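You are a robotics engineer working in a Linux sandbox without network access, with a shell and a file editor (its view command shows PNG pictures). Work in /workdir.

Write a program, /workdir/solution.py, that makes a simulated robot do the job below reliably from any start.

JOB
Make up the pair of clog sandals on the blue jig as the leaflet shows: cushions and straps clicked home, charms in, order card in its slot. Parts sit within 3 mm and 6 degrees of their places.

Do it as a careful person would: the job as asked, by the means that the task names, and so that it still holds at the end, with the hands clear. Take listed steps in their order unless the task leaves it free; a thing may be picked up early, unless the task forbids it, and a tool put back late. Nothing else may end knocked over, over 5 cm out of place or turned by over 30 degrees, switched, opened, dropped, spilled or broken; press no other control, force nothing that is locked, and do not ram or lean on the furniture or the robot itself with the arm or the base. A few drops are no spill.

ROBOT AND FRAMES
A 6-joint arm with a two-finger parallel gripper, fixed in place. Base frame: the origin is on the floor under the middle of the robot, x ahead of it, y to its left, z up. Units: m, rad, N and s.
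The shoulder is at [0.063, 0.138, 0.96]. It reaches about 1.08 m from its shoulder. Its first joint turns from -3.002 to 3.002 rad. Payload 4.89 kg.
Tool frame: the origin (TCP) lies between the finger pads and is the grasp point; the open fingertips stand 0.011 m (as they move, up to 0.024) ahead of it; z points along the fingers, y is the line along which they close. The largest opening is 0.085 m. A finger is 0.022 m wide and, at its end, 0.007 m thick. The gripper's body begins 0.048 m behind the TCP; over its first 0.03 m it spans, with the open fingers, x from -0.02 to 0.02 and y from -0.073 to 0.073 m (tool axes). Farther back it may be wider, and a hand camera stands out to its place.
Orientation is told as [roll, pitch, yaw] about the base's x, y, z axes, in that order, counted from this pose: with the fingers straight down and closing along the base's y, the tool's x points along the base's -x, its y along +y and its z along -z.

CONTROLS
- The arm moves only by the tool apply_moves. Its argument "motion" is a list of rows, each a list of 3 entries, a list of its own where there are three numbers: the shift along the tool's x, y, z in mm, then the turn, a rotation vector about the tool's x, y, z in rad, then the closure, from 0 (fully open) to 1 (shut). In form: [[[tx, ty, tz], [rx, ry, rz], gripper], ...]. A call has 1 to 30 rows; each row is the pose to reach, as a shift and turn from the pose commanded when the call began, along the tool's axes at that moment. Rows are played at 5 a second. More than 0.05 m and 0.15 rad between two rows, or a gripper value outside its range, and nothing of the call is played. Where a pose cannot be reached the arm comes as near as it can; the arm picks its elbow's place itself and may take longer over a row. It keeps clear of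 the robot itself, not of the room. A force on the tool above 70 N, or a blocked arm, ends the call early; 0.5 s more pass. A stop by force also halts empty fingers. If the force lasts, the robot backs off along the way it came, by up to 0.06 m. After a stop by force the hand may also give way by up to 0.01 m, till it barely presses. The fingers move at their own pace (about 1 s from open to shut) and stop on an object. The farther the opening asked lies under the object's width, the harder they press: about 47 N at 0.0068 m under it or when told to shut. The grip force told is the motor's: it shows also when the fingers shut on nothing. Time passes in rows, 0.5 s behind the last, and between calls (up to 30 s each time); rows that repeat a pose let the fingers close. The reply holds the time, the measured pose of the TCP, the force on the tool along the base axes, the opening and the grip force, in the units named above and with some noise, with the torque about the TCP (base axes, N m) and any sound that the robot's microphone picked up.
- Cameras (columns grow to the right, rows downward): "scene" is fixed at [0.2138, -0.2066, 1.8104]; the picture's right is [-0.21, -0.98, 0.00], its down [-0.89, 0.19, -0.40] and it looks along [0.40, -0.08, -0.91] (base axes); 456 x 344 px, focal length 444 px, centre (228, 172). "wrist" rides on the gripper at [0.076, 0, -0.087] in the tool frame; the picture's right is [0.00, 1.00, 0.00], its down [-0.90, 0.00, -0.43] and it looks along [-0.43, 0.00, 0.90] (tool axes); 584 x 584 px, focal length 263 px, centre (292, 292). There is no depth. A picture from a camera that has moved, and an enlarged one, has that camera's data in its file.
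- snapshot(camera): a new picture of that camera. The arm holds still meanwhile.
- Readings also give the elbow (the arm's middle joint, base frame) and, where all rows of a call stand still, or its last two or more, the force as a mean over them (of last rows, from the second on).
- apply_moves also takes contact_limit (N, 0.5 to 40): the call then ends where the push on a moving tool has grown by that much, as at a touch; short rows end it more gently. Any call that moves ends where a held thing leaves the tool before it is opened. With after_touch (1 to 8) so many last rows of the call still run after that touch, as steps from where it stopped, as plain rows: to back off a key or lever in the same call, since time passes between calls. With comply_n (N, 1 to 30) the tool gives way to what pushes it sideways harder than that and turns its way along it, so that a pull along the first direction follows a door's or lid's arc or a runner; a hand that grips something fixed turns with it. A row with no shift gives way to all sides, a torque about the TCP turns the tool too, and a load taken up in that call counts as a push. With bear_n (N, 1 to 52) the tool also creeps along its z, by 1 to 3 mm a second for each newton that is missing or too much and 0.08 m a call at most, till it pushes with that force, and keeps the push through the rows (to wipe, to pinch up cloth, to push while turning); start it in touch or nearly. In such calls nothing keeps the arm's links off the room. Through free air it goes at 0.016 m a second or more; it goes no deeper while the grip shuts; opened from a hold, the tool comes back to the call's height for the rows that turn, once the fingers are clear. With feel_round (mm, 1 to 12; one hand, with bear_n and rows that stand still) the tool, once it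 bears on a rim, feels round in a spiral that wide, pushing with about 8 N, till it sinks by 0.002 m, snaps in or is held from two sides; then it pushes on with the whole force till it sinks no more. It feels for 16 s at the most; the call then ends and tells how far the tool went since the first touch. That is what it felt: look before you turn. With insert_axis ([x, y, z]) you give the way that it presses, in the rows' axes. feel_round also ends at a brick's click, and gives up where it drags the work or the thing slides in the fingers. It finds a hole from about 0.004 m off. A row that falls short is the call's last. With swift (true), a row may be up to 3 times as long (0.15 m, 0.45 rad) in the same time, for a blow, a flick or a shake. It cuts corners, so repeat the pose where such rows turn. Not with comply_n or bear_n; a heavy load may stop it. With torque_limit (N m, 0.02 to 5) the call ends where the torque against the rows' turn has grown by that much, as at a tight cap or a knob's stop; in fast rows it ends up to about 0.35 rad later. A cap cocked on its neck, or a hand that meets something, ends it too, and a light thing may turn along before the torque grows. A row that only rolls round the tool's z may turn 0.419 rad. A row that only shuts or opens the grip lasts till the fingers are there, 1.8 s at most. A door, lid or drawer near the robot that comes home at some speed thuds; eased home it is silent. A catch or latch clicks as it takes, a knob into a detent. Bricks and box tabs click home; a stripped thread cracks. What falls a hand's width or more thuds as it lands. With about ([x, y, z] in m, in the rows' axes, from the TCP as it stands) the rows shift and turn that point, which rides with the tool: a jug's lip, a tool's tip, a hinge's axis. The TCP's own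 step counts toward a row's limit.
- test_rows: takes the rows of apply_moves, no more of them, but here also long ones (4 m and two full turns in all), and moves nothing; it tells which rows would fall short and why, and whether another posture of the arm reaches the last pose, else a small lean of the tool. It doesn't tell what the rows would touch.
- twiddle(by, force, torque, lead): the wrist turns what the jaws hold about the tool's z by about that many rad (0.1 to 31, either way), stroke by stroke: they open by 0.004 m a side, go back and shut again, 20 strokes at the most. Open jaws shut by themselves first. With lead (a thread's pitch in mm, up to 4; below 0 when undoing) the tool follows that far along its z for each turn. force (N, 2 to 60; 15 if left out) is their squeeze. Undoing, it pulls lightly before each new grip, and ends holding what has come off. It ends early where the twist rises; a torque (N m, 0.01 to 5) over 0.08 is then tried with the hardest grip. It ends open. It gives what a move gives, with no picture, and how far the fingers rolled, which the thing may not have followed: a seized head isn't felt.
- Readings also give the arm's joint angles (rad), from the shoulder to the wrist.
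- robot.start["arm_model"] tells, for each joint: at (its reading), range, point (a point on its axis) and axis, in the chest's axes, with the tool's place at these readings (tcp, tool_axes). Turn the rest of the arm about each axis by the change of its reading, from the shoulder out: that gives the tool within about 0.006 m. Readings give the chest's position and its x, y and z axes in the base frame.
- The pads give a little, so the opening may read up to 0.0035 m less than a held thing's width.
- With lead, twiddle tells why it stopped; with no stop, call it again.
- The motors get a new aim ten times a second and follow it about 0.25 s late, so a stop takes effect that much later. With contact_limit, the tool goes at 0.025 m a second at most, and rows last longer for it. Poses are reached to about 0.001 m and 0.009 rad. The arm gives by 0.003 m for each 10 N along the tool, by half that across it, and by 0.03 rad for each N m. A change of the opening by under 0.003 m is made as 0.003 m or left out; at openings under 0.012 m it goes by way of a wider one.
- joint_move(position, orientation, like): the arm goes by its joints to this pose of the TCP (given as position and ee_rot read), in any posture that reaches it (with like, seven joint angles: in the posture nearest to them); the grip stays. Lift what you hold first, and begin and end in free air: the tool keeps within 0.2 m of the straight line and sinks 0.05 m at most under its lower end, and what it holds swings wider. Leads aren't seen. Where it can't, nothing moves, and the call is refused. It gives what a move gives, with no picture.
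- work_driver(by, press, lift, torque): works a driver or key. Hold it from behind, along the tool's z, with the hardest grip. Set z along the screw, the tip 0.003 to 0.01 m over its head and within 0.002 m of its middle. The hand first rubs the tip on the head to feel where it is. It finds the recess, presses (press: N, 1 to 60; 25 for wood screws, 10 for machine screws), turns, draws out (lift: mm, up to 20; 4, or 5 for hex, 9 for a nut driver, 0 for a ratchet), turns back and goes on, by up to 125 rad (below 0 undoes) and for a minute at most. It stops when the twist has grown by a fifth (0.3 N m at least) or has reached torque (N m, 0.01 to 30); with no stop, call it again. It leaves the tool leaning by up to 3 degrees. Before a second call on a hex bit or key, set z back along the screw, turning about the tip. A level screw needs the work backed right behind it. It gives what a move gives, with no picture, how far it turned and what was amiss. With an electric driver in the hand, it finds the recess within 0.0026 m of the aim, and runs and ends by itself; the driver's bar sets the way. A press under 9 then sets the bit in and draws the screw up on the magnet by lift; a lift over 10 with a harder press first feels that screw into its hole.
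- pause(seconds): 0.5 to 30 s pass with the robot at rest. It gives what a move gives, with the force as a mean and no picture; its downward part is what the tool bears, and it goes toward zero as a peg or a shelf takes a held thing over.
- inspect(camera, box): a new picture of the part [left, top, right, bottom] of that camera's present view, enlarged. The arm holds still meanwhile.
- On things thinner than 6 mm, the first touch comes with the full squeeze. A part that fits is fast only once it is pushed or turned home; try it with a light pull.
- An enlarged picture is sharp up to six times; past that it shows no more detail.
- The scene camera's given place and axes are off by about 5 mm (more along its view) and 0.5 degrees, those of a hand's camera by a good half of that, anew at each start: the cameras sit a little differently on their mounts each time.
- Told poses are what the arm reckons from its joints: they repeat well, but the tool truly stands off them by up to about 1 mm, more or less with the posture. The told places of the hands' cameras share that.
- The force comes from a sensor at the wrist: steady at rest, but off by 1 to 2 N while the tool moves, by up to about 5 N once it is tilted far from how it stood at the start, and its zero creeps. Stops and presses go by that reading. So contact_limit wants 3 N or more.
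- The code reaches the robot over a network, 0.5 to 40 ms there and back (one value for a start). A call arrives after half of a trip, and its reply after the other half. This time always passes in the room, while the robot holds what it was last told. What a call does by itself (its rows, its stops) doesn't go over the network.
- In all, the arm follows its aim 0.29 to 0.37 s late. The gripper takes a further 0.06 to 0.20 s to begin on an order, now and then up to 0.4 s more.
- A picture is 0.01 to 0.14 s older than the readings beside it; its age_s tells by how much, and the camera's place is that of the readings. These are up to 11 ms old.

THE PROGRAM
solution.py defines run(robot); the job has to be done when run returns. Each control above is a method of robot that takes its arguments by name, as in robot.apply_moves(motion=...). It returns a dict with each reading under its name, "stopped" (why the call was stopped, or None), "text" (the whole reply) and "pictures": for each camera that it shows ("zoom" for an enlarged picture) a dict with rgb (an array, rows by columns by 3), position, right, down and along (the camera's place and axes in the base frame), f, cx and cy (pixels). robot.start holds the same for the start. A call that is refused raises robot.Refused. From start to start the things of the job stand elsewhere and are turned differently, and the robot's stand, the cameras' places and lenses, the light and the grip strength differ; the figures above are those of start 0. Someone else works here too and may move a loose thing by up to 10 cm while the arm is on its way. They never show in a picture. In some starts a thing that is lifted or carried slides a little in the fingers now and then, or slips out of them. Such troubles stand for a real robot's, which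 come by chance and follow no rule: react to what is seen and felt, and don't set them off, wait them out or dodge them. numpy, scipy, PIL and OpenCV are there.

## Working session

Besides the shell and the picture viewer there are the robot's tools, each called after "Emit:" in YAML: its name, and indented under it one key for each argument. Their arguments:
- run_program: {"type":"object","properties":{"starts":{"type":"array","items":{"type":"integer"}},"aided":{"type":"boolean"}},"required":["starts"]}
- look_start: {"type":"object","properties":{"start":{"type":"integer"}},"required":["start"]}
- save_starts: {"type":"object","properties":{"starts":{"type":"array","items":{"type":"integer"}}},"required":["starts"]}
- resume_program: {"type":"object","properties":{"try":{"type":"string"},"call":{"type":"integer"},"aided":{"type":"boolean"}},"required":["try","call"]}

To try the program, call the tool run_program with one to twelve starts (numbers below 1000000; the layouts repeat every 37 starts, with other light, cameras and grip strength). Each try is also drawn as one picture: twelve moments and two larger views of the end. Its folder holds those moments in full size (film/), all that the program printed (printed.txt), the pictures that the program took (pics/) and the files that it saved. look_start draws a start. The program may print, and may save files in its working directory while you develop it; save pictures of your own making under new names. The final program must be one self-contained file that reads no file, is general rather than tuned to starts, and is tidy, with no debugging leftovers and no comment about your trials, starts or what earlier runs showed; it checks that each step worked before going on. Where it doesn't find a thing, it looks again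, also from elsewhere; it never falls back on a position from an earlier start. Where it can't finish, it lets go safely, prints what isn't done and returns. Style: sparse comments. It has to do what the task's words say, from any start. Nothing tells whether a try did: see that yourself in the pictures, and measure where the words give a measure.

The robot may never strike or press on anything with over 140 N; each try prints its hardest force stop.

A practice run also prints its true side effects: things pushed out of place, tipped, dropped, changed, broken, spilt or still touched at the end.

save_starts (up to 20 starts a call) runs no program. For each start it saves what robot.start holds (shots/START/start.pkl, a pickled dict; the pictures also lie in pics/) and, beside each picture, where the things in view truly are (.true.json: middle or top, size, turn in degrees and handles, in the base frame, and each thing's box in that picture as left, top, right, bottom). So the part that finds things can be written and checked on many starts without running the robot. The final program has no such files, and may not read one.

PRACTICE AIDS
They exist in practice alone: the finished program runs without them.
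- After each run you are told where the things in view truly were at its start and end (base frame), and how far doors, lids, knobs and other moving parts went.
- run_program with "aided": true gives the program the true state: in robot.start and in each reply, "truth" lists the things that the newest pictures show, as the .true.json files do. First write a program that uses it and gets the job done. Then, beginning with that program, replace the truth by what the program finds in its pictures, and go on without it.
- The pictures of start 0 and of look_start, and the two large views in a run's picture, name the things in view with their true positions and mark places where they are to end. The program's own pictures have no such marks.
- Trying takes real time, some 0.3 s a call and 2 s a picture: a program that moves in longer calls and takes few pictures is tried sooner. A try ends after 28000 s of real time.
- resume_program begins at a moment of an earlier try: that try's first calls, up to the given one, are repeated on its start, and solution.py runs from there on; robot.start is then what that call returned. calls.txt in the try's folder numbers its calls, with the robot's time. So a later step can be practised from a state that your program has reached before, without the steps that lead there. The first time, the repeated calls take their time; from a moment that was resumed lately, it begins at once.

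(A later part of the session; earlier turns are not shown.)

View /workdir/runs/030_start126/film.png

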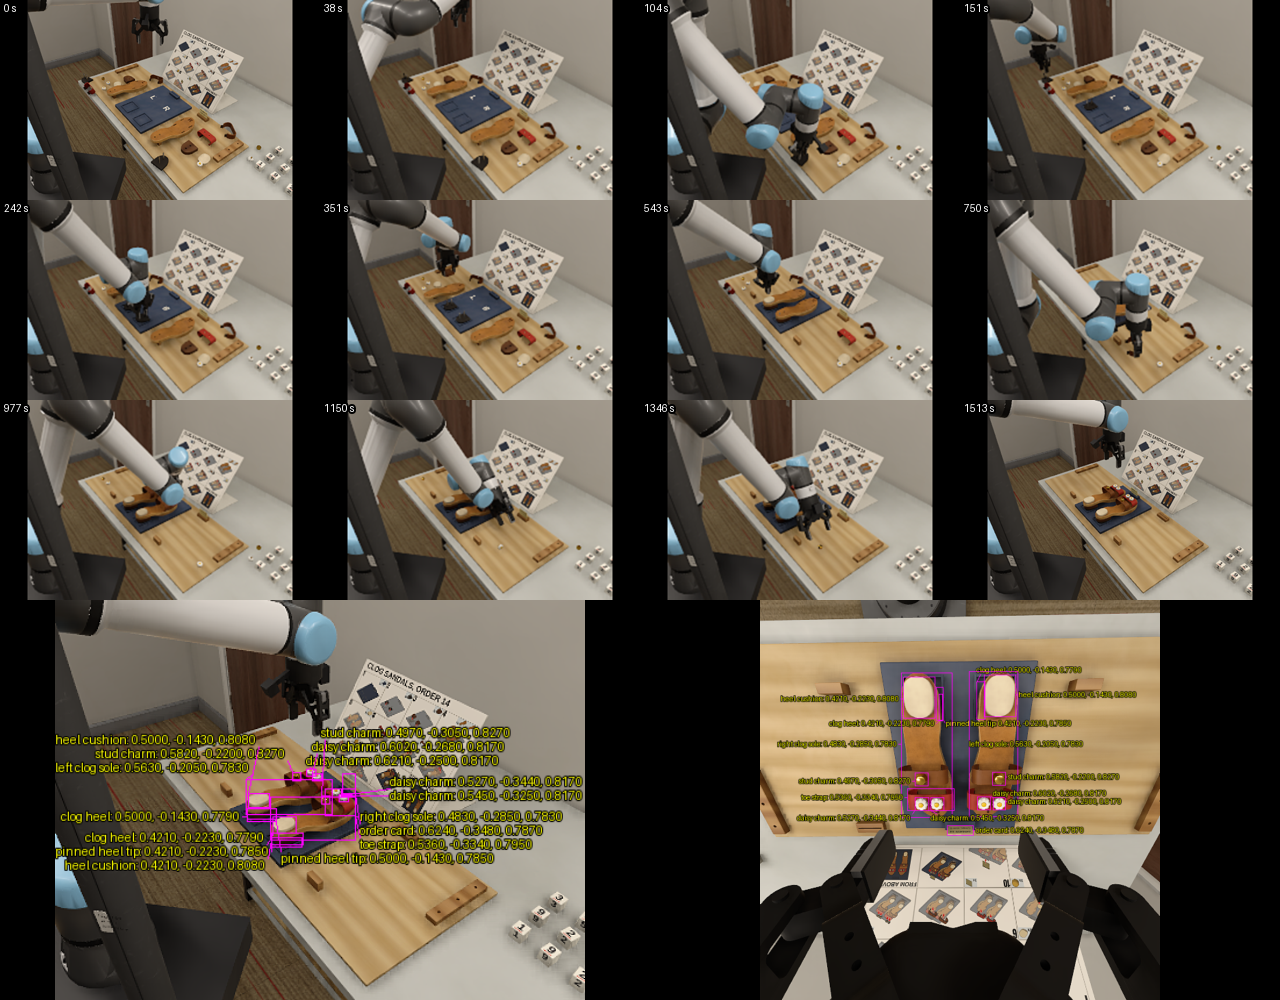

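```bash
cd /workdir; cat dev/scene.py
```

```text
from vision import *
from scipy.optimize import linprog

# For each paint, against the board: mean brightness, redness and yellowness (as logarithms), their spreads,
# and how redness follows brightness and yellowness follows both.
COLOURS = {
    BLACK: (-0.98, -0.07, -0.21, 0.185, 0.03, 0.032, -0.04, -0.06, 0.96),
    BROWN: (-0.51, 0.12, -0.06, 0.224, 0.044, 0.044, -0.19, -0.27, 1.27),
    TAN: (-0.31, 0.19, 0.27, 0.138, 0.022, 0.053, -0.02, -0.08, 1),
    CREAM: (0.29, -0.09, -0.16, 0.109, 0.024, 0.021, -0.01, -0.02, 0.27),
    RED: (-0.71, 0.67, -0.02, 0.345, 0.155, 0.077, -0.17, -0.29, -0.21),
    LEATHER: (-0.92, 0.29, 0.23, 0.379, 0.069, 0.088, -0.2, -0.23, 1.38),
    WHITE: (0.33, -0.14, -0.26, 0.164, 0.021, 0.024, -0.07, -0.1, 0.8),
    YELLOW: (0, 0, 0.52, 0.151, 0.027, 0.157, -0.1, -1.07, 4.38),
    GOLD: (-0.41, 0.07, 0.57, 0.384, 0.051, 0.151, -0.24, -0.82, 1.98),
    STEEL: (-0.7, -0.02, -0.09, 0.667, 0.053, 0.051, -0.06, -0.06, 1.98),
    KHAKI: (-0.18, -0.02, 0.09, 0.264, 0.046, 0.05, -0.24, -0.23, 0.25),
    SHADE: (-0.34, 0, -0.01, 0.302, 0.025, 0.031, -0.15, -0.27, 0.99),
    BLUE: (-0.36, -0.22, -0.44, 0.138, 0.023, 0.024, 0.04, 0.06, 0.57),
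    PINE: (0.01, -0.01, -0.01, 0.162, 0.018, 0.028, -0.07, -0.11, 0.89),
    OAK: (-0.14, 0.08, 0.04, 0.204, 0.026, 0.048, -0.16, -0.29, 1.45),
    GREY: (0.26, -0.16, -0.28, 0.124, 0.013, 0.019, -0.01, -0.02, 0.01),
    FLOOR: (-0.5, -0.01, -0.03, 0.174, 0.025, 0.034, -0.06, -0.11, 0.88)}
MAP_CORNER, MAP_SIZE = np.array([-420.0, -800.0]), (1000, 1560)
JIG, LEAFLET = jig_shape(False), leaflet_shape()
CARD_RACKS = [(CARD, CARD_RACK @ spin(EY, lean)) for lean in (0, -5, 5)]


def tints(view):
    log = np.log(cv2.GaussianBlur(view.rgb.astype(np.float32), (0, 0), 1.0) + 8)
    return np.stack([log.mean(2), log[..., 0] - log[..., 1], log[..., 1] - log[..., 2]])


def likeness(tint, paint):
    light, red, yellow, s_light, s_red, s_yellow, red_by_light, yellow_by_light, yellow_by_red = COLOURS[paint]
    a = tint[0] - light
    b = tint[1] - red - red_by_light * a
    c = tint[2] - yellow - yellow_by_light * a - yellow_by_red * b
    t = 1 / (1 + ((a / s_light) ** 2 + (b / s_red) ** 2 + (c / s_yellow) ** 2) / 5)
    return (t * t) ** 2 / (s_light * s_red * s_yellow)


def stamp(heights, shape, T):
    """Raise a height map of 1 mm cells to the shape's upper side."""
    triangles = apply(T, shape.triangles) - np.r_[MAP_CORNER, 0]
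    normals = unit(shape.normals @ T[:3, :3].T)
    for t, n in zip(triangles[normals[:, 2] > 0.02], normals[normals[:, 2] > 0.02]):
        x0, y0 = np.maximum(np.floor(t.min(0)[:2]), 0).astype(int)
        x1, y1 = np.minimum(np.ceil(t.max(0)[:2]) + 1, heights.shape).astype(int)
        if x1 > x0 and y1 > y0:
            inside = np.zeros((x1 - x0, y1 - y0), np.uint8)
            cv2.fillConvexPoly(inside, np.int32((t[:, 1::-1] - [y0, x0]) * 16), 1, 8, 4)
            x, y = np.ogrid[x0:x1, y0:y1]
            z = np.clip(t[0, 2] - (n[0] * (x - t[0, 0]) + n[1] * (y - t[0, 1])) / n[2], t[:, 2].min(), t[:, 2].max())
            np.maximum(heights[x0:x1, y0:y1], z, out=heights[x0:x1, y0:y1], where=inside > 0, casting='unsafe')
    return heights


def height_at(heights, points):
    x, y = (np.clip(np.rint(points[..., i] - MAP_CORNER[i]), 0, heights.shape[i] - 1).astype(int) for i in (0, 1))
    return heights[x, y]


def roof(things):
    """The upper sides of these parts as a height map, widened by 3 mm."""
    heights = np.full(MAP_SIZE, -200, np.float32)
    for thing in things:
        stamp(heights, thing.kind.shape, thing.T)
    return cv2.dilate(heights, np.ones((7, 7)))


def covered(heights, points):
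    return (height_at(heights, points) > points[:, 2] + 3).sum()


class Thing:
    def __init__(self, kind, T, score=0.0):
        self.kind, self.T, self.score = kind, T, score
        self.doubted, self.needs = False, 0.5

    @property
    def middle(self):
        return apply(self.T, self.kind.middle)

    def points(self):
        return apply(self.T, self.kind.shape.vertices)


class Scene:
    """What stands on the bench, in the jig's frame: fixed things, parts already fitted, and loose parts."""

    def __init__(self):
        self.fixed, self.fitted, self.loose, self.phantoms = [], [], [], []
        self.bare = np.full(MAP_SIZE, -200, np.float32)
        self.seats = []
        self.board, self.richness = None, 1.0
        for shape in bench_shapes() + [JIG_KIND.shape]:
            self.fix(shape, np.eye(4))

    def fix(self, shape, T):
        self.fixed.append((shape, T))
        stamp(self.bare, shape, T)
        self.set_fitted(self.fitted)

    def set_fitted(self, things):
        """The straps overhang the soles, and the soles the jig, so each level has its own height map."""
        self.fitted, self.soles, self.ground = things, self.bare.copy(), self.bare.copy()
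        for thing in things + self.loose:
            if thing.kind.large:
                stamp(self.soles, thing.kind.shape, thing.T)
        for thing in things:
            stamp(self.ground, thing.kind.shape, thing.T)

    def under(self, kind, points):
        """The height of what could bear each point of a part, or of what it has only just sunk into."""
        heights = np.maximum(height_at(self.bare, points), TABLE)
        for level_map in (self.soles, self.ground)[kind.large:]:
            top = height_at(level_map, points)
            heights = np.where((top > heights) & (top < points[..., 2] + 5), top, heights)
        return heights

    def backdrop(self, view):
        """The paint that each pixel would show with no loose part about."""
        paints = np.full(view.rgb.shape[:2], FLOOR, np.uint8)
        for shape, T in self.fixed + [(thing.kind.shape, thing.T) for thing in self.fitted]:
            draw(paints, shape, T, view)
        for shape, T in view.blockers:
            draw(paints, shape, T, view, paint=OTHER)
        return paints

    def learn_light(self, views):
        pairs = [(tints(view), self.backdrop(view)) for view in views]
        self.board, table = (np.median(np.concatenate([tint[:, paints == paint] for tint, paints in pairs], 1), 1)
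                             for paint in (PINE, GREY))
        self.richness = float(np.clip(np.linalg.norm((self.board - table)[1:]) / 0.32, 0.6, 1.5))

    def weigh(self, view):
        """Give the view, for each paint, the log odds that a pixel shows it rather than the backdrop."""
        paints = self.backdrop(view)
        tint = (tints(view) - self.board[:, None, None]) / np.float32([1, self.richness, self.richness])[:, None, None]
        known = np.isin(paints, (PINE, GREY, BLUE))
        if known.mean() > 0.2:
            usual = np.array([COLOURS.get(paint, [0])[0] for paint in range(OTHER + 1)])
            tint[0] -= 0.7 * np.percentile(tint[0][known] - usual[paints[known]], 60)
        like = {paint: likeness(tint, paint) for paint in COLOURS}
        burnt_out = view.rgb[..., 1] > 248
        like[CREAM] = np.where(burnt_out, np.maximum(like[CREAM], like[WHITE]), like[CREAM])
        anything = sum(like[paint] for paint in range(BLUE)) / BLUE
        backdrop, blur = np.zeros_like(anything), np.ones((5, 5), np.uint8)
        for paint in np.unique(paints):
            near = cv2.dilate(np.uint8(paints == paint), blur) > 0
            np.maximum(backdrop, like[paint] if paint != OTHER else anything * 4, out=backdrop, where=near)
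        rest = 0.85 * backdrop + 0.15 * anything + 0.5
        view.odds = [np.float16(np.clip(np.log((like[paint] + 0.1) / rest), -3, 3 * (paints != OTHER))) for paint in range(BLUE)]
        view.searchable = (cv2.dilate(np.uint8(paints != FLOOR), np.ones((25, 25), np.uint8)) > 0) & (paints != OTHER)
        return view

    def gaps(self, kind, T):
        """The part's surface points and their heights over what is fixed under them."""
        points = apply(T, kind.dust)
        return points, points[:, 2] - np.min([self.under(kind, points + d) for d in (EX, -EX, EY, -EY)], 0)

    def rest(self, kind, T):
        return pose(T[:3, 3] - EZ * self.gaps(kind, T)[1].min(), T[:3, :3])

    def lay(self, kind, T):
        """Where the part comes to rest from T under its own weight."""
        for _ in range(5):
            points, gaps = self.gaps(kind, T)
            centre = apply(T, kind.shape.centroid)
            arms = points - centre
            near = gaps < gaps.min() + 0.12 * kind.size
            rows = np.c_[np.ones(len(arms)), arms[:, 1], -arms[:, 0]][near]
            dz, rx, ry = linprog([1, 0, 0], -rows, gaps[near], bounds=[(None, None), (-0.1, 0.1), (-0.1, 0.1)]).x
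            T = pose(centre + dz * EZ, turn([rx, ry, 0])) @ pose(-centre) @ T
            if np.hypot(rx, ry) < 0.01:
                break
        return T

    def neighbours(self, kind, T):
        middle = apply(T, kind.middle)
        return [(thing.kind.shape, thing.T) for thing in self.loose + self.fitted if thing.T is not T
                and np.linalg.norm(thing.middle - middle) < (thing.kind.size + kind.size) / 2 + 15]

    def spot_at(self, view, pixel, height):
        """The point that shows at that pixel, if it is that high over what is fixed."""
        spot = view.on_plane(pixel, height)
        return view.on_plane(pixel, height + max(height_at(self.ground, spot), height_at(self.soles, spot), TABLE))

    def guesses(self, kind, view, pixel, reach, count=3):
        """The poses whose silhouettes match the picture best near that pixel."""
        spot = self.spot_at(view, pixel, 10)
        zoom = min(1.0, np.clip(55 / kind.size, 0.55, 1.6) / view.scale(spot))
        half = np.abs(view.project(spot + 0.5 * kind.size * np.r_[np.eye(3), -np.eye(3)]) - pixel).max() * 1.15
        side, pad = int(2 * half * zoom) + 2, int(reach * zoom) + 1
        corner = pixel - side / 2 / zoom
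        warp = np.float32([[zoom, 0, 0], [0, zoom, 0]])
        warp[:, 2] = (0.5 - corner) * zoom - 0.5 + pad

        def cut(image, outside):
            return cv2.warpAffine(cv2.GaussianBlur(np.float32(image), (0, 0), 0.6 / zoom), warp, (side + 2 * pad,) * 2, borderValue=outside)

        odds = [cut(view.odds[kind.paints[0]], -0.3), cut(np.max([view.odds[paint] for paint in kind.paints[1:] or kind.paints], 0), -0.3)]
        field = [0.5 * cv2.GaussianBlur(layer, (0, 0), 0.8) for layer in edge_field(cut(view.tone, 0))]
        found = []
        for R in kind.lies:
            T = pose(spot - R @ kind.middle, R)
            canvas = draw(np.full((side, side), OTHER, np.uint8), kind.shape, T, view, corner, zoom)
            masks = [np.float32(canvas == kind.paints[0]), np.float32(np.isin(canvas, kind.paints[1:]))]
            outline = outline_field(np.float32(canvas != OTHER))
            score = cv2.matchTemplate(np.dstack(odds + field), np.dstack(masks + [12 * e for e in outline]), cv2.TM_CCORR)
            _, best, _, at = cv2.minMaxLoc(score)
            found.append((best, R, pixel + (np.array(at) - pad) / zoom))
        poses = []
        for _, R, at in sorted(found, key=lambda f: -f[0]):
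            if len(poses) < count and all(angle(R[:, 2], P[:3, 2]) > 25 or (not kind.small and angle(R[:, 1], P[:3, 1]) > 25) for P in poses):
                middle = spot
                for _ in range(3):
                    T = self.rest(kind, pose(middle - R @ kind.middle, R))
                    middle = view.on_plane(at, apply(T, kind.middle)[2])
                poses.append(pose(middle - R @ kind.middle, R))
        return poses

    def judge(self, kind, T, views, others):
        """How well a pose explains the pictures, by its edges and its colours; 1 is about perfect."""
        edges, seen = agreement(kind.shape, T, views, 200, self.fixed[2:7] + others)
        colour = []
        for view in views:
            scale = view.scale(T[:3, 3])
            pixels = view.project(apply(T, kind.shape.vertices))
            low = np.maximum(pixels.min(0) - 8 * scale, 0).astype(int)
            high = np.minimum(pixels.max(0) + 8 * scale, view.rgb.shape[1::-1]).astype(int)
            window = np.s_[low[1]:high[1], low[0]:high[0]]
            canvas = np.full(np.maximum(high - low, 0)[::-1], FLOOR, np.uint8)
            if canvas.size == 0:
                continue
            for shape, To in others:
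                draw(canvas, shape, To, view, low, paint=OTHER)
            draw(canvas, kind.shape, T, view, low)
            for shape, To in others:
                hidden = shape.hides(apply(inv(To), view.T[:3, 3]), apply(inv(To) @ T, kind.dust), 3)
                for x, y in np.int32(view.project(apply(T, kind.dust[hidden])) - low).tolist():
                    cv2.circle(canvas, (x, y), int(scale * kind.size / 30 + 1), OTHER, -1)
            away = cv2.distanceTransform(np.uint8(canvas >= FLOOR), cv2.DIST_L2, 3)
            ring = (canvas == FLOOR) & (away > max(1.5, 0.7 * scale)) & (away < 7 * scale)
            total = area = 0
            for paint in kind.paints:
                signs, weight = np.tanh(np.float32(view.odds[paint][window]) / 2), 4 if kind is DAISY and paint != WHITE else 1
                total, area = total + weight * signs[canvas == paint].sum(), area + weight * (canvas == paint).sum()
            total -= (np.max([view.odds[paint][window][ring] for paint in (kind.paints if kind.small else kind.telling)], 0) > 1.5).sum()
            colour.append(total / max(area, 1))
        return 0.7 * edges + 0.4 * np.mean(colour or [0]) - 0.5 * max(0, 0.3 - seen)

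    def at_seat(self, kind, T):
        """Whether the part stands upright where it is being fitted."""
        return T[2, 2] > 0.98 and any(other is kind and np.linalg.norm((T - seat)[:2, 3]) < 4 for other, seat in self.seats)

    def settle(self, kind, T, views, reaches=None):
        """A part near that pose, fitted to those of the pictures that show it; one at rest is preferred."""
        views = [view for view in views if view.contains(view.project(apply(T, kind.middle)), 8)]
        if not views:
            return Thing(kind, T, -1)
        others, reaches = self.neighbours(kind, T), reaches or kind.reaches
        if kind is HEEL and T[2, 2] < 0:
            T = T @ pose(16 * EZ) @ spin(EX, 180)

        def fit(T, reaches, height, tilt):
            spread = np.array([10, 10, height, tilt, tilt, 0.5])
            return refine(kind.shape, T, views, reaches, spread, 200, self.fixed[2:7] + others).T

        free = fit(T, reaches, *((6, 0.3) if len(views) > 1 else (1, 0.1)))
        afloat = np.clip(abs(self.gaps(kind, free)[1].min()) - 3, 0, 7 if others else 15) * (kind is not CARD and not self.at_seat(kind, free))
        found = [Thing(kind, free, self.judge(kind, free, views, others) - 0.04 - 0.02 * afloat)]
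        if found[0].score < 0.25:
            return found[0]
        middle, tried = apply(free, kind.middle), []
        for R in kind.stances(free[:3, :3]) + [free[:3, :3]] * (not kind.small):
            T = self.lay(kind, pose(middle - R @ kind.middle, R))
            if all(angle(T[2, :3], P[2, :3]) > 2 for P in tried):
                tried.append(T)
                T = fit(self.lay(kind, fit(T, reaches[-3:-1], 0.05, 0.003)), reaches[-1:], 0.2, 0.005)
                found.append(Thing(kind, T, self.judge(kind, T, views, others)))
        return max(found, key=lambda thing: thing.score)

    def identify(self, kind, view, pixel, reach, views):
        poses = self.guesses(kind, view, pixel, reach, 4 if kind.small else 3)
        if kind is DAISY:
            poses += [T @ spin(EZ, 22.5) for T in poses]
        return max((self.settle(kind, T, views) for T in poses), key=lambda thing: thing.score)

    def unexplained(self, paints, view):
        """Where the picture shows these paints though no known part lies there."""
        odds = np.max([view.odds[paint] for paint in paints], 0)
        mask = np.uint8((odds > 1.2) & view.searchable)
        known = np.zeros_like(mask)
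        for thing in sorted(self.loose, key=lambda thing: -thing.kind.size):
            draw(known, thing.kind.shape, thing.T, view, paint=1 + thing.kind.large)
        known = np.uint8((known == 1) | (known == 2) & (odds < view.odds[TAN] + 2))
        scale = view.scale(view.on_plane(np.array(mask.shape) / 2, 0))
        grow = np.ones((2 * int(2.5 * scale) + 1,) * 2, np.uint8)
        mask = cv2.morphologyEx(mask, cv2.MORPH_OPEN, np.ones((max(2, int(1.5 * scale)),) * 2)) & (1 - cv2.dilate(known, grow))
        return cv2.morphologyEx(mask, cv2.MORPH_CLOSE, grow), scale

    def seeds(self, kind, view):
        """The unexplained patches: middle pixel, extent, area and scale."""
        mask, scale = self.unexplained(kind.telling, view)
        stats = cv2.connectedComponentsWithStats(mask)[2]
        return [(s[:2] + s[2:4] / 2, s[2:4].max() / scale, s[4] / scale ** 2, scale) for s in stats[1:] if s[4] > kind.least * scale ** 2]

    def tumbled(self, kind, spot, views):
        """A part that lies near the spot in any way at all, as after a fall. Poses are bred to cover its paint in the pictures."""
        dice, sights = np.random.default_rng(0), []
        points = dice.permutation(kind.dust)[:150] - kind.middle
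        for view in views:
            mask, scale = self.unexplained(kind.paints if kind.small else kind.telling, view)[0], view.scale(spot)
            pixels = np.argwhere(mask)[:, ::-1] - view.project(spot)
            pixels = pixels[np.linalg.norm(pixels, axis=1) < 0.65 * kind.size * scale]
            if len(pixels) > kind.least * scale ** 2:
                away = cv2.distanceTransform(1 - mask, cv2.DIST_L2, 3) / scale
                sights.append((view, scale, away, np.float32(dice.choice(pixels, 50) / scale)))
        if not sights:
            return Thing(kind, pose(spot), -1)

        def misfit(R, middles):
            if len(R) > 400:
                return np.r_[misfit(R[:400], middles[:400]), misfit(R[400:], middles[400:])]
            spots = points @ R.as_matrix().transpose(0, 2, 1) + middles[:, None]
            gaps = spots[..., 2] - self.under(kind, spots)
            cost = np.clip(-gaps - 2, 0, 8).mean(1) + 0.15 * np.clip(gaps.min(1) - 2, 0, 20)
            for view, scale, away, paint in sights:
                pixels = view.project(spots)
                flat = np.float32(pixels - view.project(spot)) / np.float32(scale)
                apart = ((flat ** 2).sum(2)[..., None] - 2 * flat @ paint.T).min(1) + (paint ** 2).sum(1)
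                cost += (0.6 * np.minimum(sample(away, pixels), 5).mean(1) + np.sqrt(np.clip(apart, 1, 144)).mean(1)) / len(sights)
            return cost

        R = Rotation.from_quat(dice.normal(size=(4000, 4)))
        middles = spot + dice.normal(size=(4000, 3)) * [4, 4, 8]
        keen = misfit(R, middles).argsort()[:200]
        R, middles = R[keen], middles[keen]
        for reach in np.geomspace(7, 0.8, 16):
            family = np.repeat(np.arange(len(R)), 10)
            steps = dice.normal(size=(len(family), 6)) * reach * (np.arange(len(family)) % 10 > 0)[:, None]
            R, middles = Rotation.from_rotvec(steps[:, 3:] * 2.5 / kind.size) * R[family], middles[family] + steps[:, :3] * 0.7
            cost = misfit(R, middles).reshape(-1, 10)
            keen = (np.arange(len(cost)) * 10 + cost.argmin(1))[cost.min(1).argsort()[:int(0.9 * len(cost))]]
            R, middles = R[keen], middles[keen]
        poses = []
        for turned, middle in zip(R.as_matrix(), middles):
            if len(poses) < 8 and all((turned * T[:3, :3]).sum() < 2.95 for T in poses):
                poses.append(pose(middle - turned @ kind.middle, turned))
        return self.either_way(max((self.settle(kind, T, views) for T in poses), key=lambda thing: thing.score), views)

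    def either_way(self, thing, views):
        """Much the same outline fits a part turned over or end for end."""
        middle = pose(thing.kind.middle)
        turned = [self.settle(thing.kind, thing.T @ middle @ spin(axis, 180) @ inv(middle), views) for axis in (EX, EY, EZ)]
        return max([thing] + turned, key=lambda thing: thing.score)

    def missing(self, kind):
        return kind.count - sum(thing.kind is kind for thing in self.loose + self.fitted)

    def admit(self, thing):
        """Take a find as a loose part, unless it is a known one or has proved false before."""
        def same(other):
            return other.kind.small == thing.kind.small and np.linalg.norm(other.middle - thing.middle) < (12 if thing.kind.small else 20)

        refuted = sum(other.kind is thing.kind and same(other) for other in self.phantoms)
        known = self.loose + [other for other in self.fitted if other.kind is thing.kind]
        if any(map(same, known)) or refuted > (thing.score > SURE):
            return False
        self.loose.append(thing)
        return True

    def reconsider(self, kind):
        """When nothing better has turned up, the likeliest of the rejected finds counts again."""
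        rejected = [thing for thing in self.phantoms if thing.kind is kind and thing.score > 0.36]
        if rejected and self.missing(kind) > 0:
            thing = max(rejected, key=lambda thing: thing.score)
            thing.needs = 0.36
            self.phantoms.remove(thing)
            self.loose.append(thing)

    def review(self, views):
        """Bring the loose parts up to date with these pictures."""
        for thing in sorted(self.loose, key=lambda thing: -thing.kind.size):
            hiding = self.fixed[2:] + self.neighbours(thing.kind, thing.T)
            showing = [view for view in views if view.contains(view.project(thing.middle), 25)
                       and agreement(thing.kind.shape, thing.T, [view], 100, hiding)[1] > 0.45]
            if showing:
                found = self.settle(thing.kind, thing.T, showing)
                if found.score < (SURE + LIKELY) / 2:
                    self.loose.remove(thing)
                elif np.linalg.norm(found.middle - thing.middle) > 2:
                    thing.T = found.T
            if thing.kind.large:
                self.set_fitted(self.fitted)
        self.search(views)

    def search(self, views, kinds=KINDS):
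        """Add the loose parts that show in these pictures."""
        doubtful = []
        for kind in kinds:
            tried = []
            self.set_fitted(self.fitted)
            for other, seat in self.seats + CARD_RACKS:
                if other is kind and self.missing(kind) > 0:
                    doubtful.append(self.settle(kind, seat, views))
                    if doubtful[-1].score > SURE:
                        self.admit(doubtful.pop())
            while self.missing(kind) > 0:
                seeds = [(view, *seed) for view in views for seed in self.seeds(kind, view)]
                seeds = [s for s in seeds if not any(s[0] is v and np.linalg.norm(s[1] - p) < 3 for v, p in tried)]
                seeds.sort(key=lambda s: -min(s[3], 6 * kind.least) * (1.5 - np.abs(s[1] / len(s[0].rgb) * 2 - 1).max()))
                for view, pixel, extent, area, scale in seeds[:14 - len(tried)]:
                    tried.append((view, pixel))
                    best = self.identify(kind, view, pixel, (abs(kind.size - extent) / 2 + 4) * scale, views)
                    if best.score > SURE and self.admit(best):
                        break
                    doubtful.append(best)
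                else:
                    break
            for view, pixel in tried[:3]:
                if self.missing(kind) > 0:
                    doubtful.append(self.tumbled(kind, self.spot_at(view, pixel, 20), views))
                    if doubtful[-1].score > SURE:
                        self.admit(doubtful.pop())
        for thing in sorted(doubtful, key=lambda thing: -thing.score):
            if thing.score > LIKELY and self.missing(thing.kind) > 0:
                self.admit(thing)


SURE, LIKELY = 0.68, 0.42


def edge_field(tone):
    """Edge strength, levelled off, times the cosine and sine of twice the edge's direction."""
    root = np.sqrt(np.maximum(tone, 0))
    dx, dy = (cv2.Sobel(root, cv2.CV_32F, *d, scale=1 / 8) for d in ((1, 0), (0, 1)))
    xx, yy, xy = ((a * b).sum(2) for a, b in ((dx, dx), (dy, dy), (dx, dy)))
    norm = xx + yy + 0.03 ** 2
    return [(xx - yy) / norm, 2 * xy / norm]


def outline_field(mask):
    dx, dy = (cv2.Sobel(mask, cv2.CV_32F, *d, scale=1 / 8) for d in ((1, 0), (0, 1)))
    norm = np.sqrt(dx * dx + dy * dy) + 1e-6
    return [(dx * dx - dy * dy) / norm, 2 * dx * dy / norm]


def slid_card(T, view):
    """A held card shows edge-on, as a yellow band from its lower corner to where its top enters the pads.
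    The ends of the band tell how it has slid from T; all in the tool's frame."""
    side, eye = np.sign(T[0, 1]), view.T[:3, 3]
    corner, entry = apply(T, [(0, 25 * side, 0), (0, (11 - T[0, 3]) * side, 45)])
    line = corner + np.linspace(-0.25, 1.25, 301)[:, None] * (entry - corner)
    yellow = sample(view.tone[..., 1] - view.tone[..., 2], view.project(line[:, None] + [-0.4 * EY, 0.4 * EY])).min(1)
    gain = np.cumsum(np.sign(yellow - 0.35 * np.median(yellow[80:170])))
    first, last = gain[:125].argmin(), 125 + gain[125:].argmax()
    low, high = line[first] - eye, line[last] - eye
    dz = eye[2] + (entry - eye)[0] * high[2] / high[0] - entry[2]
    dx = eye[0] + (corner[2] + dz - eye[2]) * low[0] / low[2] - corner[0]
    return pose([dx * (first > 0), 0, dz]) @ T if last < len(line) - 1 else T


def find_leaflet(view):
    """The leaflet's stand, from the pattern of its twelve pictures."""
    face = pose(-3 * EZ) @ spin(EY, -60)
    cells = [(x, y, 0) for x in (40, 128, 215) for y in (-150, -50, 50, 150)]
    dark = np.concatenate([np.add(cells, d) for d in ((0, 0, 0), (-12, 0, 0), (0, -22, 0), (0, 22, 0))])
    light = np.concatenate([np.add(cells, d) for d in ((-24, -40, 0), (-24, 40, 0), (24, -42, 0), (24, 42, 0))])
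    grey = cv2.GaussianBlur(view.rgb.mean(2).astype(np.float32), (0, 0), 1.5)
    x, y = np.meshgrid(np.arange(180, 290, 5), np.arange(-130, 131, 5))
    shifts = level(np.c_[x.ravel(), y.ravel()], 0)
    best = []
    for yaw in range(-16, 17, 2):
        a, b = (sample(grey, view.project(shifts[:, None] + apply(spin(EZ, yaw) @ face, p))) for p in (light, dark))
        score = np.tanh((a - b) / 40).mean(1)
        best.append((score.max(), pose(shifts[score.argmax()]) @ spin(EZ, yaw)))
    score, T = max(best, key=lambda b: b[0])
    return refine(LEAFLET, T, [view], (6, 4), np.array([4, 4, 1e-3, 1e-4, 1e-4, 0.02])).T if score > 0.4 else None
```

```bash
cd /workdir; cat dev/plan.py dev/survey.py
```

```text
from arm import *
from functools import cache


def patch(x=(0, 0), y=(0, 0), z=(0, 0)):
    return lattice(*(np.linspace(a, b, int(np.clip(b - a + 1, 1, 12))) for a, b in (x, y, z)))


def pinches(kind):
    """Where a part can be held: closing line, width, the faces that the pads can touch, and a cost."""
    if kind is TIP:
        return [(EX, 30, patch(z=(12, 43)), 0), (EY, 54.8, patch(x=(6, 26), z=(0, 8)), 0.6)]
    if kind is HEEL:
        return [(EY, 54.8, patch(x=(4, 26), z=(0, 16)), 0), (EX, 58.5, patch(y=(-6, 6), z=(0, 16)), 0.4),
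                (EZ, 16, patch((-20, 22), (-18, 18), (8, 8)), 1)]
    if kind.large:
        side = 1 if kind is LEFT_SOLE else -1
        return [(unit([-0.06 * side, 1, 0]), 56.5, patch((56, 76), (4.5 * side,) * 2, (15, 30)), 0)]
    if kind is CUSHION:
        return [(EY, 41.8, patch(x=(-7, 7), z=(0, 7)), 0), (EX, 50.4, patch(y=(-4, 4), z=(0, 7)), 0.4),
                (EZ, 9, patch((-20, 20), (-16, 16), (4.5, 4.5)), 1)]
    if kind in (TOE_STRAP, INSTEP_STRAP):
        half, top, bulge = (15, 39.4, 26.7) if kind is TOE_STRAP else (12, 49.4, 33.5)
        return [(EX, 2 * half, patch(y=(-10, 10), z=(top - 3, top)), 0), (EY, 82, patch((-half, half), z=(bulge,) * 2), 0.6),
                (EZ, 3, patch((-half, half), (-10, 10), (top - 1.5,) * 2), 1), (EY, 59.2, patch(x=(-7, 7), z=(0, 7)), 1),
                *((EX, 2 * half, patch(y=(y - 1.5, y + 1.5), z=(bulge - 7, bulge + 7)), 1.5) for y in (-39, 39))]
    if kind.small:
        width, top = (21.6, 15) if kind is DAISY else (18, 16)
        return ([(turn(EZ * a) @ EY, width, patch(z=(8, top)), 0) for a in np.arange(8) * np.pi / 8]
                + [(turn(EZ * a) @ EY, 5.2, patch(z=(1, 7)), 2) for a in np.arange(4) * np.pi / 4])
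    return [(EX, 1.6, patch(y=(-10, 10), z=(24, 45)), 0)]


class Grips:
    """All the ways of holding a kind of part: tool poses in the part's frame, with widths and costs."""

    def __init__(self, kind):
        poses, widths, costs = [], [], []
        for axis, width, faces, cost in pinches(kind):
            tip, centre, found = finger_reach(width), faces.mean(0), []
            first = EZ if abs(axis[2]) < 0.5 else EX
            shifts = lattice([-8, -4, 0, 4, 8], [0], np.arange(-12, 20, 1.5))
            for a in np.radians(np.arange(0, 360, 7.5)):
                z = turn(axis * a) @ first
                R = np.c_[np.cross(axis, z), axis, z]
                touch, body = ((p - centre) @ R - shifts[:, None] for p in (faces, kind.dust))
                inset = np.stack([6.3 - np.abs(touch[..., 0]), -4.7 - touch[..., 2]])
                depth = 4.7 + np.maximum(inset.min(0), 0) - np.linalg.norm(np.minimum(inset, 0), axis=0)
                cover = np.clip(np.minimum(depth, touch[..., 2] + 34) / 3, 0, 1).mean(1)
                x, y, ahead = np.abs(body[..., 0]), np.abs(body[..., 1]), body[..., 2]
                struck = (y > width / 2 + 1.8) & (x < 12) & (ahead < 1.5) & (y < width / 2 + 22)
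                struck |= (ahead < -35) & (x < 22) & (y > width / 2 + 1.8) | (ahead + tip < -44) & (x < 45)
                for shift, share in zip(shifts[~struck.any(1)], cover[~struck.any(1)]):
                    found.append((pose(centre + R @ (shift - tip * EZ), R), share, abs(shift[0]) / 40 + max(shift[2] - 10, 0) / 60))
            best = max(share for _, share, _ in found)
            for G, share, extra in found:
                if share > 0.3 * best:
                    poses += [G, G @ spin(EZ, 180)]
                    widths += [width] * 2
                    costs += [cost + extra + 2 * (1 - share / best) ** 2] * 2
        self.poses, self.widths, self.costs = np.array(poses), np.array(widths), np.array(costs)


grips_of = cache(Grips)


@cache
def hand_points(shut, opened):
    """Points on the fingertips over their stroke, and on the rest of the gripper with its camera."""
    tips, body = [], []
    outline = [(-11, -18), (-11, -14), (-11, -10), (-11, -7), (-11, -4.7), (-9.6, -1.4), (-6.3, 0), (-2.1, 0)]
    outline = np.r_[outline, np.multiply(outline, [-1, 1])]
    for width in {shut, opened}:
        h, tip = width / 2, finger_reach(width)
        for y in (h + 0.5, h + 3.3, h + 6.55):
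            tips += [np.c_[outline[:, 0], np.full(len(outline), s * y), outline[:, 1] + tip] for s in (-1, 1)]
        tips.append(lattice([-8.5, -4, 0, 4, 8.5], [-h - 15, -h - 11, h + 11, h + 15], [tip - 12]))
    for ys, xs, z in (([h + 3, h + 12], [-10, 10], tip - 27), (h + np.array([3, 13, 23, 32]), [-16, 0, 16], tip - 40),
                      (np.linspace(5, 62 + 0.26 * h, 7), [-20, 0, 20], -52), (np.linspace(5, 62 + 0.26 * h, 7), [-20, 20], -66)):
        body.append(lattice(xs, np.r_[ys, np.negative(ys)], [z]))
    body += [level(circle(53, n=24), z) for z in (-82, -97, -112, -127)]
    body.append(lattice(np.linspace(52, 113, 6), [-21, -7, 7, 21], [-74, -100, -135]))
    return np.concatenate(tips), np.concatenate(body)


class Space:
    """The room that the arm has, as height maps widened for the fingertips, the gripper and the arm's links."""

    def __init__(self, scene, arm, things):
        self.arm, heights = arm, np.maximum(scene.ground, -120)
        for thing in things:
            stamp(heights, thing.kind.shape, thing.T)
        self.heights = heights
        self.maps = [cv2.dilate(heights, cv2.getStructuringElement(cv2.MORPH_ELLIPSE, (5, 5))),
                     cv2.dilate(heights, np.ones((15, 15))) + 3]
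        self.arm_floor = np.maximum(cv2.dilate(heights, np.ones((49, 49))) + 64, cv2.dilate(heights, np.ones((91, 91))) + 48)
        self.airway = np.maximum(self.maps[1], 46)
        self.roomy = cv2.dilate(heights, cv2.getStructuringElement(cv2.MORPH_ELLIPSE, (11, 11)))

    def over(self, heights, poses, points):
        spots = points @ poses[:, :3, :3].transpose(0, 2, 1) + poses[:, None, :3, 3]
        return (spots[..., 2] - height_at(heights, spots)).min(1)

    def clearance(self, poses, shut, opened, least=-np.inf, leeway=0.0):
        """How far each tool pose could sink before anything touches; -inf where it is out of reach."""
        ok, links = self.arm.links(poses, leeway)
        gap = np.where(ok, (links[..., 2] - height_at(self.arm_floor, links)).min(1), -np.inf)
        for heights, points in zip(self.maps, hand_points(round(shut), round(opened))):
            live = np.nonzero(gap > least)[0]
            gap[live] = np.minimum(gap[live], self.over(heights, poses[live], points))
        return gap

    def path_clear(self, path, widths, load, margin):
        poses = np.array(path)
        poses = np.concatenate([poses, (poses[1:] * 2 + poses[:-1]) / 3, (poses[1:] + poses[:-1] * 2) / 3])
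        if self.clearance(poses, *widths, leeway=1).min() < margin:
            return False
        points = hand_points(*map(round, widths))[0]
        return self.over(self.airway, poses, points if load is None else np.r_[points, load]).min() >= margin


def opening_for(width, gap):
    return np.minimum(width + 2 * gap, FULL_OPEN)


def backed(poses, distance):
    return poses @ pose(-distance * EZ)


def slant(poses):
    return np.degrees(np.arccos(np.clip(-poses[..., 2, 2], -1, 1)))


BACK_OFF, STEEPEST = 45.0, 72.0


class Plan:
    def __init__(self, grip, width, gap, place, cost, staged):
        self.grip, self.width, self.gap, self.place, self.cost, self.staged = grip, width, gap, place, cost, staged


def pick_costs(space, kind, T):
    """For every grip, the cost of taking the part at T with it (inf where it can't) and the gap beside each finger."""
    grips = grips_of(kind)
    poses = T @ grips.poses
    costs, gaps = np.full(len(poses), np.inf), np.zeros(len(poses))
    usable = (slant(poses) < STEEPEST) & (np.abs(poses[:, 2, 1]) < 0.55) & ((poses @ MOUNT)[:, 2, 3] > T[2, 3] + 15)
    for width in np.unique(grips.widths):
        for gap, extra in ((6, 0), (3, 0.5)):
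            i = np.nonzero(usable & (grips.widths == width) & np.isinf(costs))[0]
            opened = opening_for(width, gap)
            for back in (0, 12, BACK_OFF):
                i = i[space.clearance(backed(poses[i], back), opened if back else width, opened, 1) > 1.2]
            i = i[space.arm.links(pose(25 * EZ) @ poses[i])[0]]
            snug = space.over(space.roomy, poses[i], hand_points(round(width), round(opened))[0])
            costs[i] = grips.costs[i] + extra + 0.6 * np.clip(1 - snug / 2.5, 0, 1) + (slant(poses[i]) / 60) ** 2 + 4 * poses[i, 2, 1] ** 2
            gaps[i] = gap
    return costs, gaps


def best_place(space, kind, costs, gaps, places, slack, staged=False):
    """The cheapest of those grips that can also bring the part to one of the places, or to within slack over it."""
    grips, best = grips_of(kind), None
    for place in places:
        i = np.nonzero(costs < (best.cost if best else np.inf))[0]
        i = i[slant(place @ grips.poses[i]) < STEEPEST]
        for width in np.unique(grips.widths[i]):
            k = i[grips.widths[i] == width]
            poses = place @ grips.poses[k]
            short = np.maximum(1.2 - space.clearance(poses, width, opening_for(width, 3), -slack), 0)
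            total = costs[k] + (slant(poses) / 50) ** 2 + 0.35 * np.minimum(short, 9) + 8 * poses[:, 2, 1] ** 2
            total += 0.3 * np.maximum(np.abs(space.arm.roll(poses)) - 2.5, 0) / 0.5
            leaving = space.arm.links(pose(70 * EZ) @ poses)[0] & (space.arm.links(backed(poses, BACK_OFF))[0] | (not staged))
            total[(short > slack) | ~leaving] = np.inf
            j = total.argmin()
            if total[j] < (best.cost if best else np.inf):
                best = Plan(grips.poses[k[j]], width, gaps[k[j]], place, total[j], staged)
                best.short = short[j]  #dbg
    return best
from plan import *
from scipy.optimize import least_squares


def blue_patches(view):
    """Outlines of the bluest patches in a picture, whatever the colour of the light."""
    rgb = cv2.GaussianBlur(view.rgb.astype(np.float32), (0, 0), 1.2) + 4
    cast = np.where((rgb.mean(2) < 170) & (rgb.mean(2) > 25), np.log(rgb[..., 2] / rgb[..., 0]), -9)
    patches = []
    for drop in (0.2, 0.3, 0.12):
        mask = cv2.morphologyEx(np.uint8(cast > np.percentile(cast, 99) - drop), cv2.MORPH_OPEN, np.ones((5, 5)))
        outlines = cv2.findContours(mask, cv2.RETR_EXTERNAL, cv2.CHAIN_APPROX_NONE)[0]
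        patches += [c[:, 0].astype(float) for c in sorted(outlines, key=cv2.contourArea, reverse=True)[:2] if len(c) > 60]
    return patches


def jig_in(view):
    """The jig's pose if the whole of it shows in this picture; its height follows from its size."""
    for outline in blue_patches(view):
        eye = view.T[:3, 3]
        flat = view.on_plane(outline, eye[2] - 400)[:, :2].astype(np.float32)
        centre, size, turned = cv2.minAreaRect(flat)
        if not view.contains(outline).all() or abs(max(size) / min(size) - 1.25) > 0.08:
            continue
        if cv2.contourArea(cv2.convexHull(flat)) < 0.93 * size[0] * size[1]:
            continue
        top = eye + (np.r_[centre, eye[2] - 400] - eye) * np.sqrt(300 * 240 / (size[0] * size[1]))
        yaw = turned + (90 if size[1] > size[0] else 0)
        fits = [refine(JIG, pose(top - JIG_TOP * EZ) @ spin(EZ, yaw + flip), [view], (8, 5, 3, 2), FLAT)
                for flip in (0, 180)]
        best = max(fits, key=lambda fit: fit.score)
        if best.score > 0.6:
            return best.T
    return None


def find_jig(hand):
    shoulder, scene = hand.arm.shoulder, hand.robot.start['pictures']['scene']
    scene = View(scene, picture_pose(scene))
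    aims = [scene.on_plane(outline, shoulder[2] - 200).mean(0) for outline in blue_patches(scene)[:2]]
    aims = [aim for aim in aims if 300 < np.linalg.norm(aim - shoulder) < 1000]
    aims += [shoulder + turn(EZ * a) @ [600, 0, 0] for a in (-0.5, 0, -1, 0.5, -1.5, 1)]
    for aim in aims:
        for _ in range(2):
            above = hand.arm.with_roll(np.r_[aim[:2], shoulder[2] + 130], -EZ, 0.0)
            raised = pose(np.r_[hand.aim[:2, 3], above[2, 3]], hand.aim[:3, :3])
            hand.play(hand.line(raised) + hand.sweep(raised, above) + [above])
            view = hand.look()
            T = jig_in(view)
            if T is not None:
                return T
            patches = blue_patches(view)
            if not patches:
                break
            aim = view.on_plane(patches[0], shoulder[2] - 200).mean(0)
            if not 300 < np.linalg.norm(aim - shoulder) < 900:
                break
    return None


def calibrate(hand):
    """Find the camera's true mount and the fifth joint's zero from the fingertips and several views of the jig.
    Returns the jig and how well all fits."""
    marks, views = np.array([[20, -75, 15], [20, 75, 15], [150, -75, 15], [150, 75, 15]]), []
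    for x, y, z, yaw in ((20, 0, 150, 0), (60, 130, 130, 0), (60, -130, 130, 0), (170, 0, 190, 0),
                         (60, 0, 130, 80), (60, 0, 130, -80)):
        T = pose([x, y, z], turn(EZ * np.radians(yaw)) @ DOWNWARD)
        hand.play(hand.sweep(hand.aim, T) + [T] * 3)
        views.append(hand.look(marks, 8))
        if len(views) == 1:
            pads = pads_shape(FULL_OPEN)
            fingers = hand.look(apply(hand.T, pads.vertices), 6)
            fingers.blockers = fingers.blockers[1:]
    hand.told_error = np.mean([view.told_error for view in views], 0)
    tools = [nudge(view.tool, -hand.told_error) for view in [fingers] + views]
    for view, tool in zip([fingers] + views, tools):
        view.blockers = [(shape, tool) for shape, _ in view.blockers]
    shapes = [pads] + [JIG] * len(views)

    def arrange(x):
        for view, tool in zip([fingers] + views, tools):
            view.T = hand.arm.truly(tool, x[10] / 500) @ MOUNT @ pose(x[:3], turn(x[3:6] / 100))
        return [hand.arm.truly(tools[0], x[10] / 500)] + [pose(x[6:9], turn(EZ * x[9] / 100))] * len(views)

    def misfit(x):
        out = []
        for i, (view, T, (points, targets, normal, weight)) in enumerate(zip([fingers] + views, arrange(x), matches)):
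            error = ((view.project(apply(T, points)) - targets) * normal).sum(1)
            out.append(error * np.sqrt(weight) * (1.0 if i == 0 else 0.5))
        return np.concatenate(out + [x * 0.1])

    x = np.zeros(11)
    x[:3] = camera_shift(pads, arrange(x)[0], fingers)
    for reach in (None, 6, 6, 4, 3, 3):
        matches = []
        for view, shape, T in zip([fingers] + views, shapes, arrange(x)):
            shift = slide(shape, T, view, 40) if reach is None and shape is JIG else 0.0
            points, *rest = match_edges(shape, T, view, reach or 8, shift, 500)
            matches.append((apply(inv(T), points), *rest))
        x = least_squares(misfit, x, loss='soft_l1' if reach is None else 'cauchy', f_scale=0.5).x
    hand.mount = MOUNT @ pose(x[:3], turn(x[3:6] / 100))
    hand.shift_zero(x[10] / 500)
    grip, jig = arrange(x)[:2]
    return jig, min(agreement(pads, grip, [fingers])[0], agreement(JIG, jig, views)[0] + 0.25)
```

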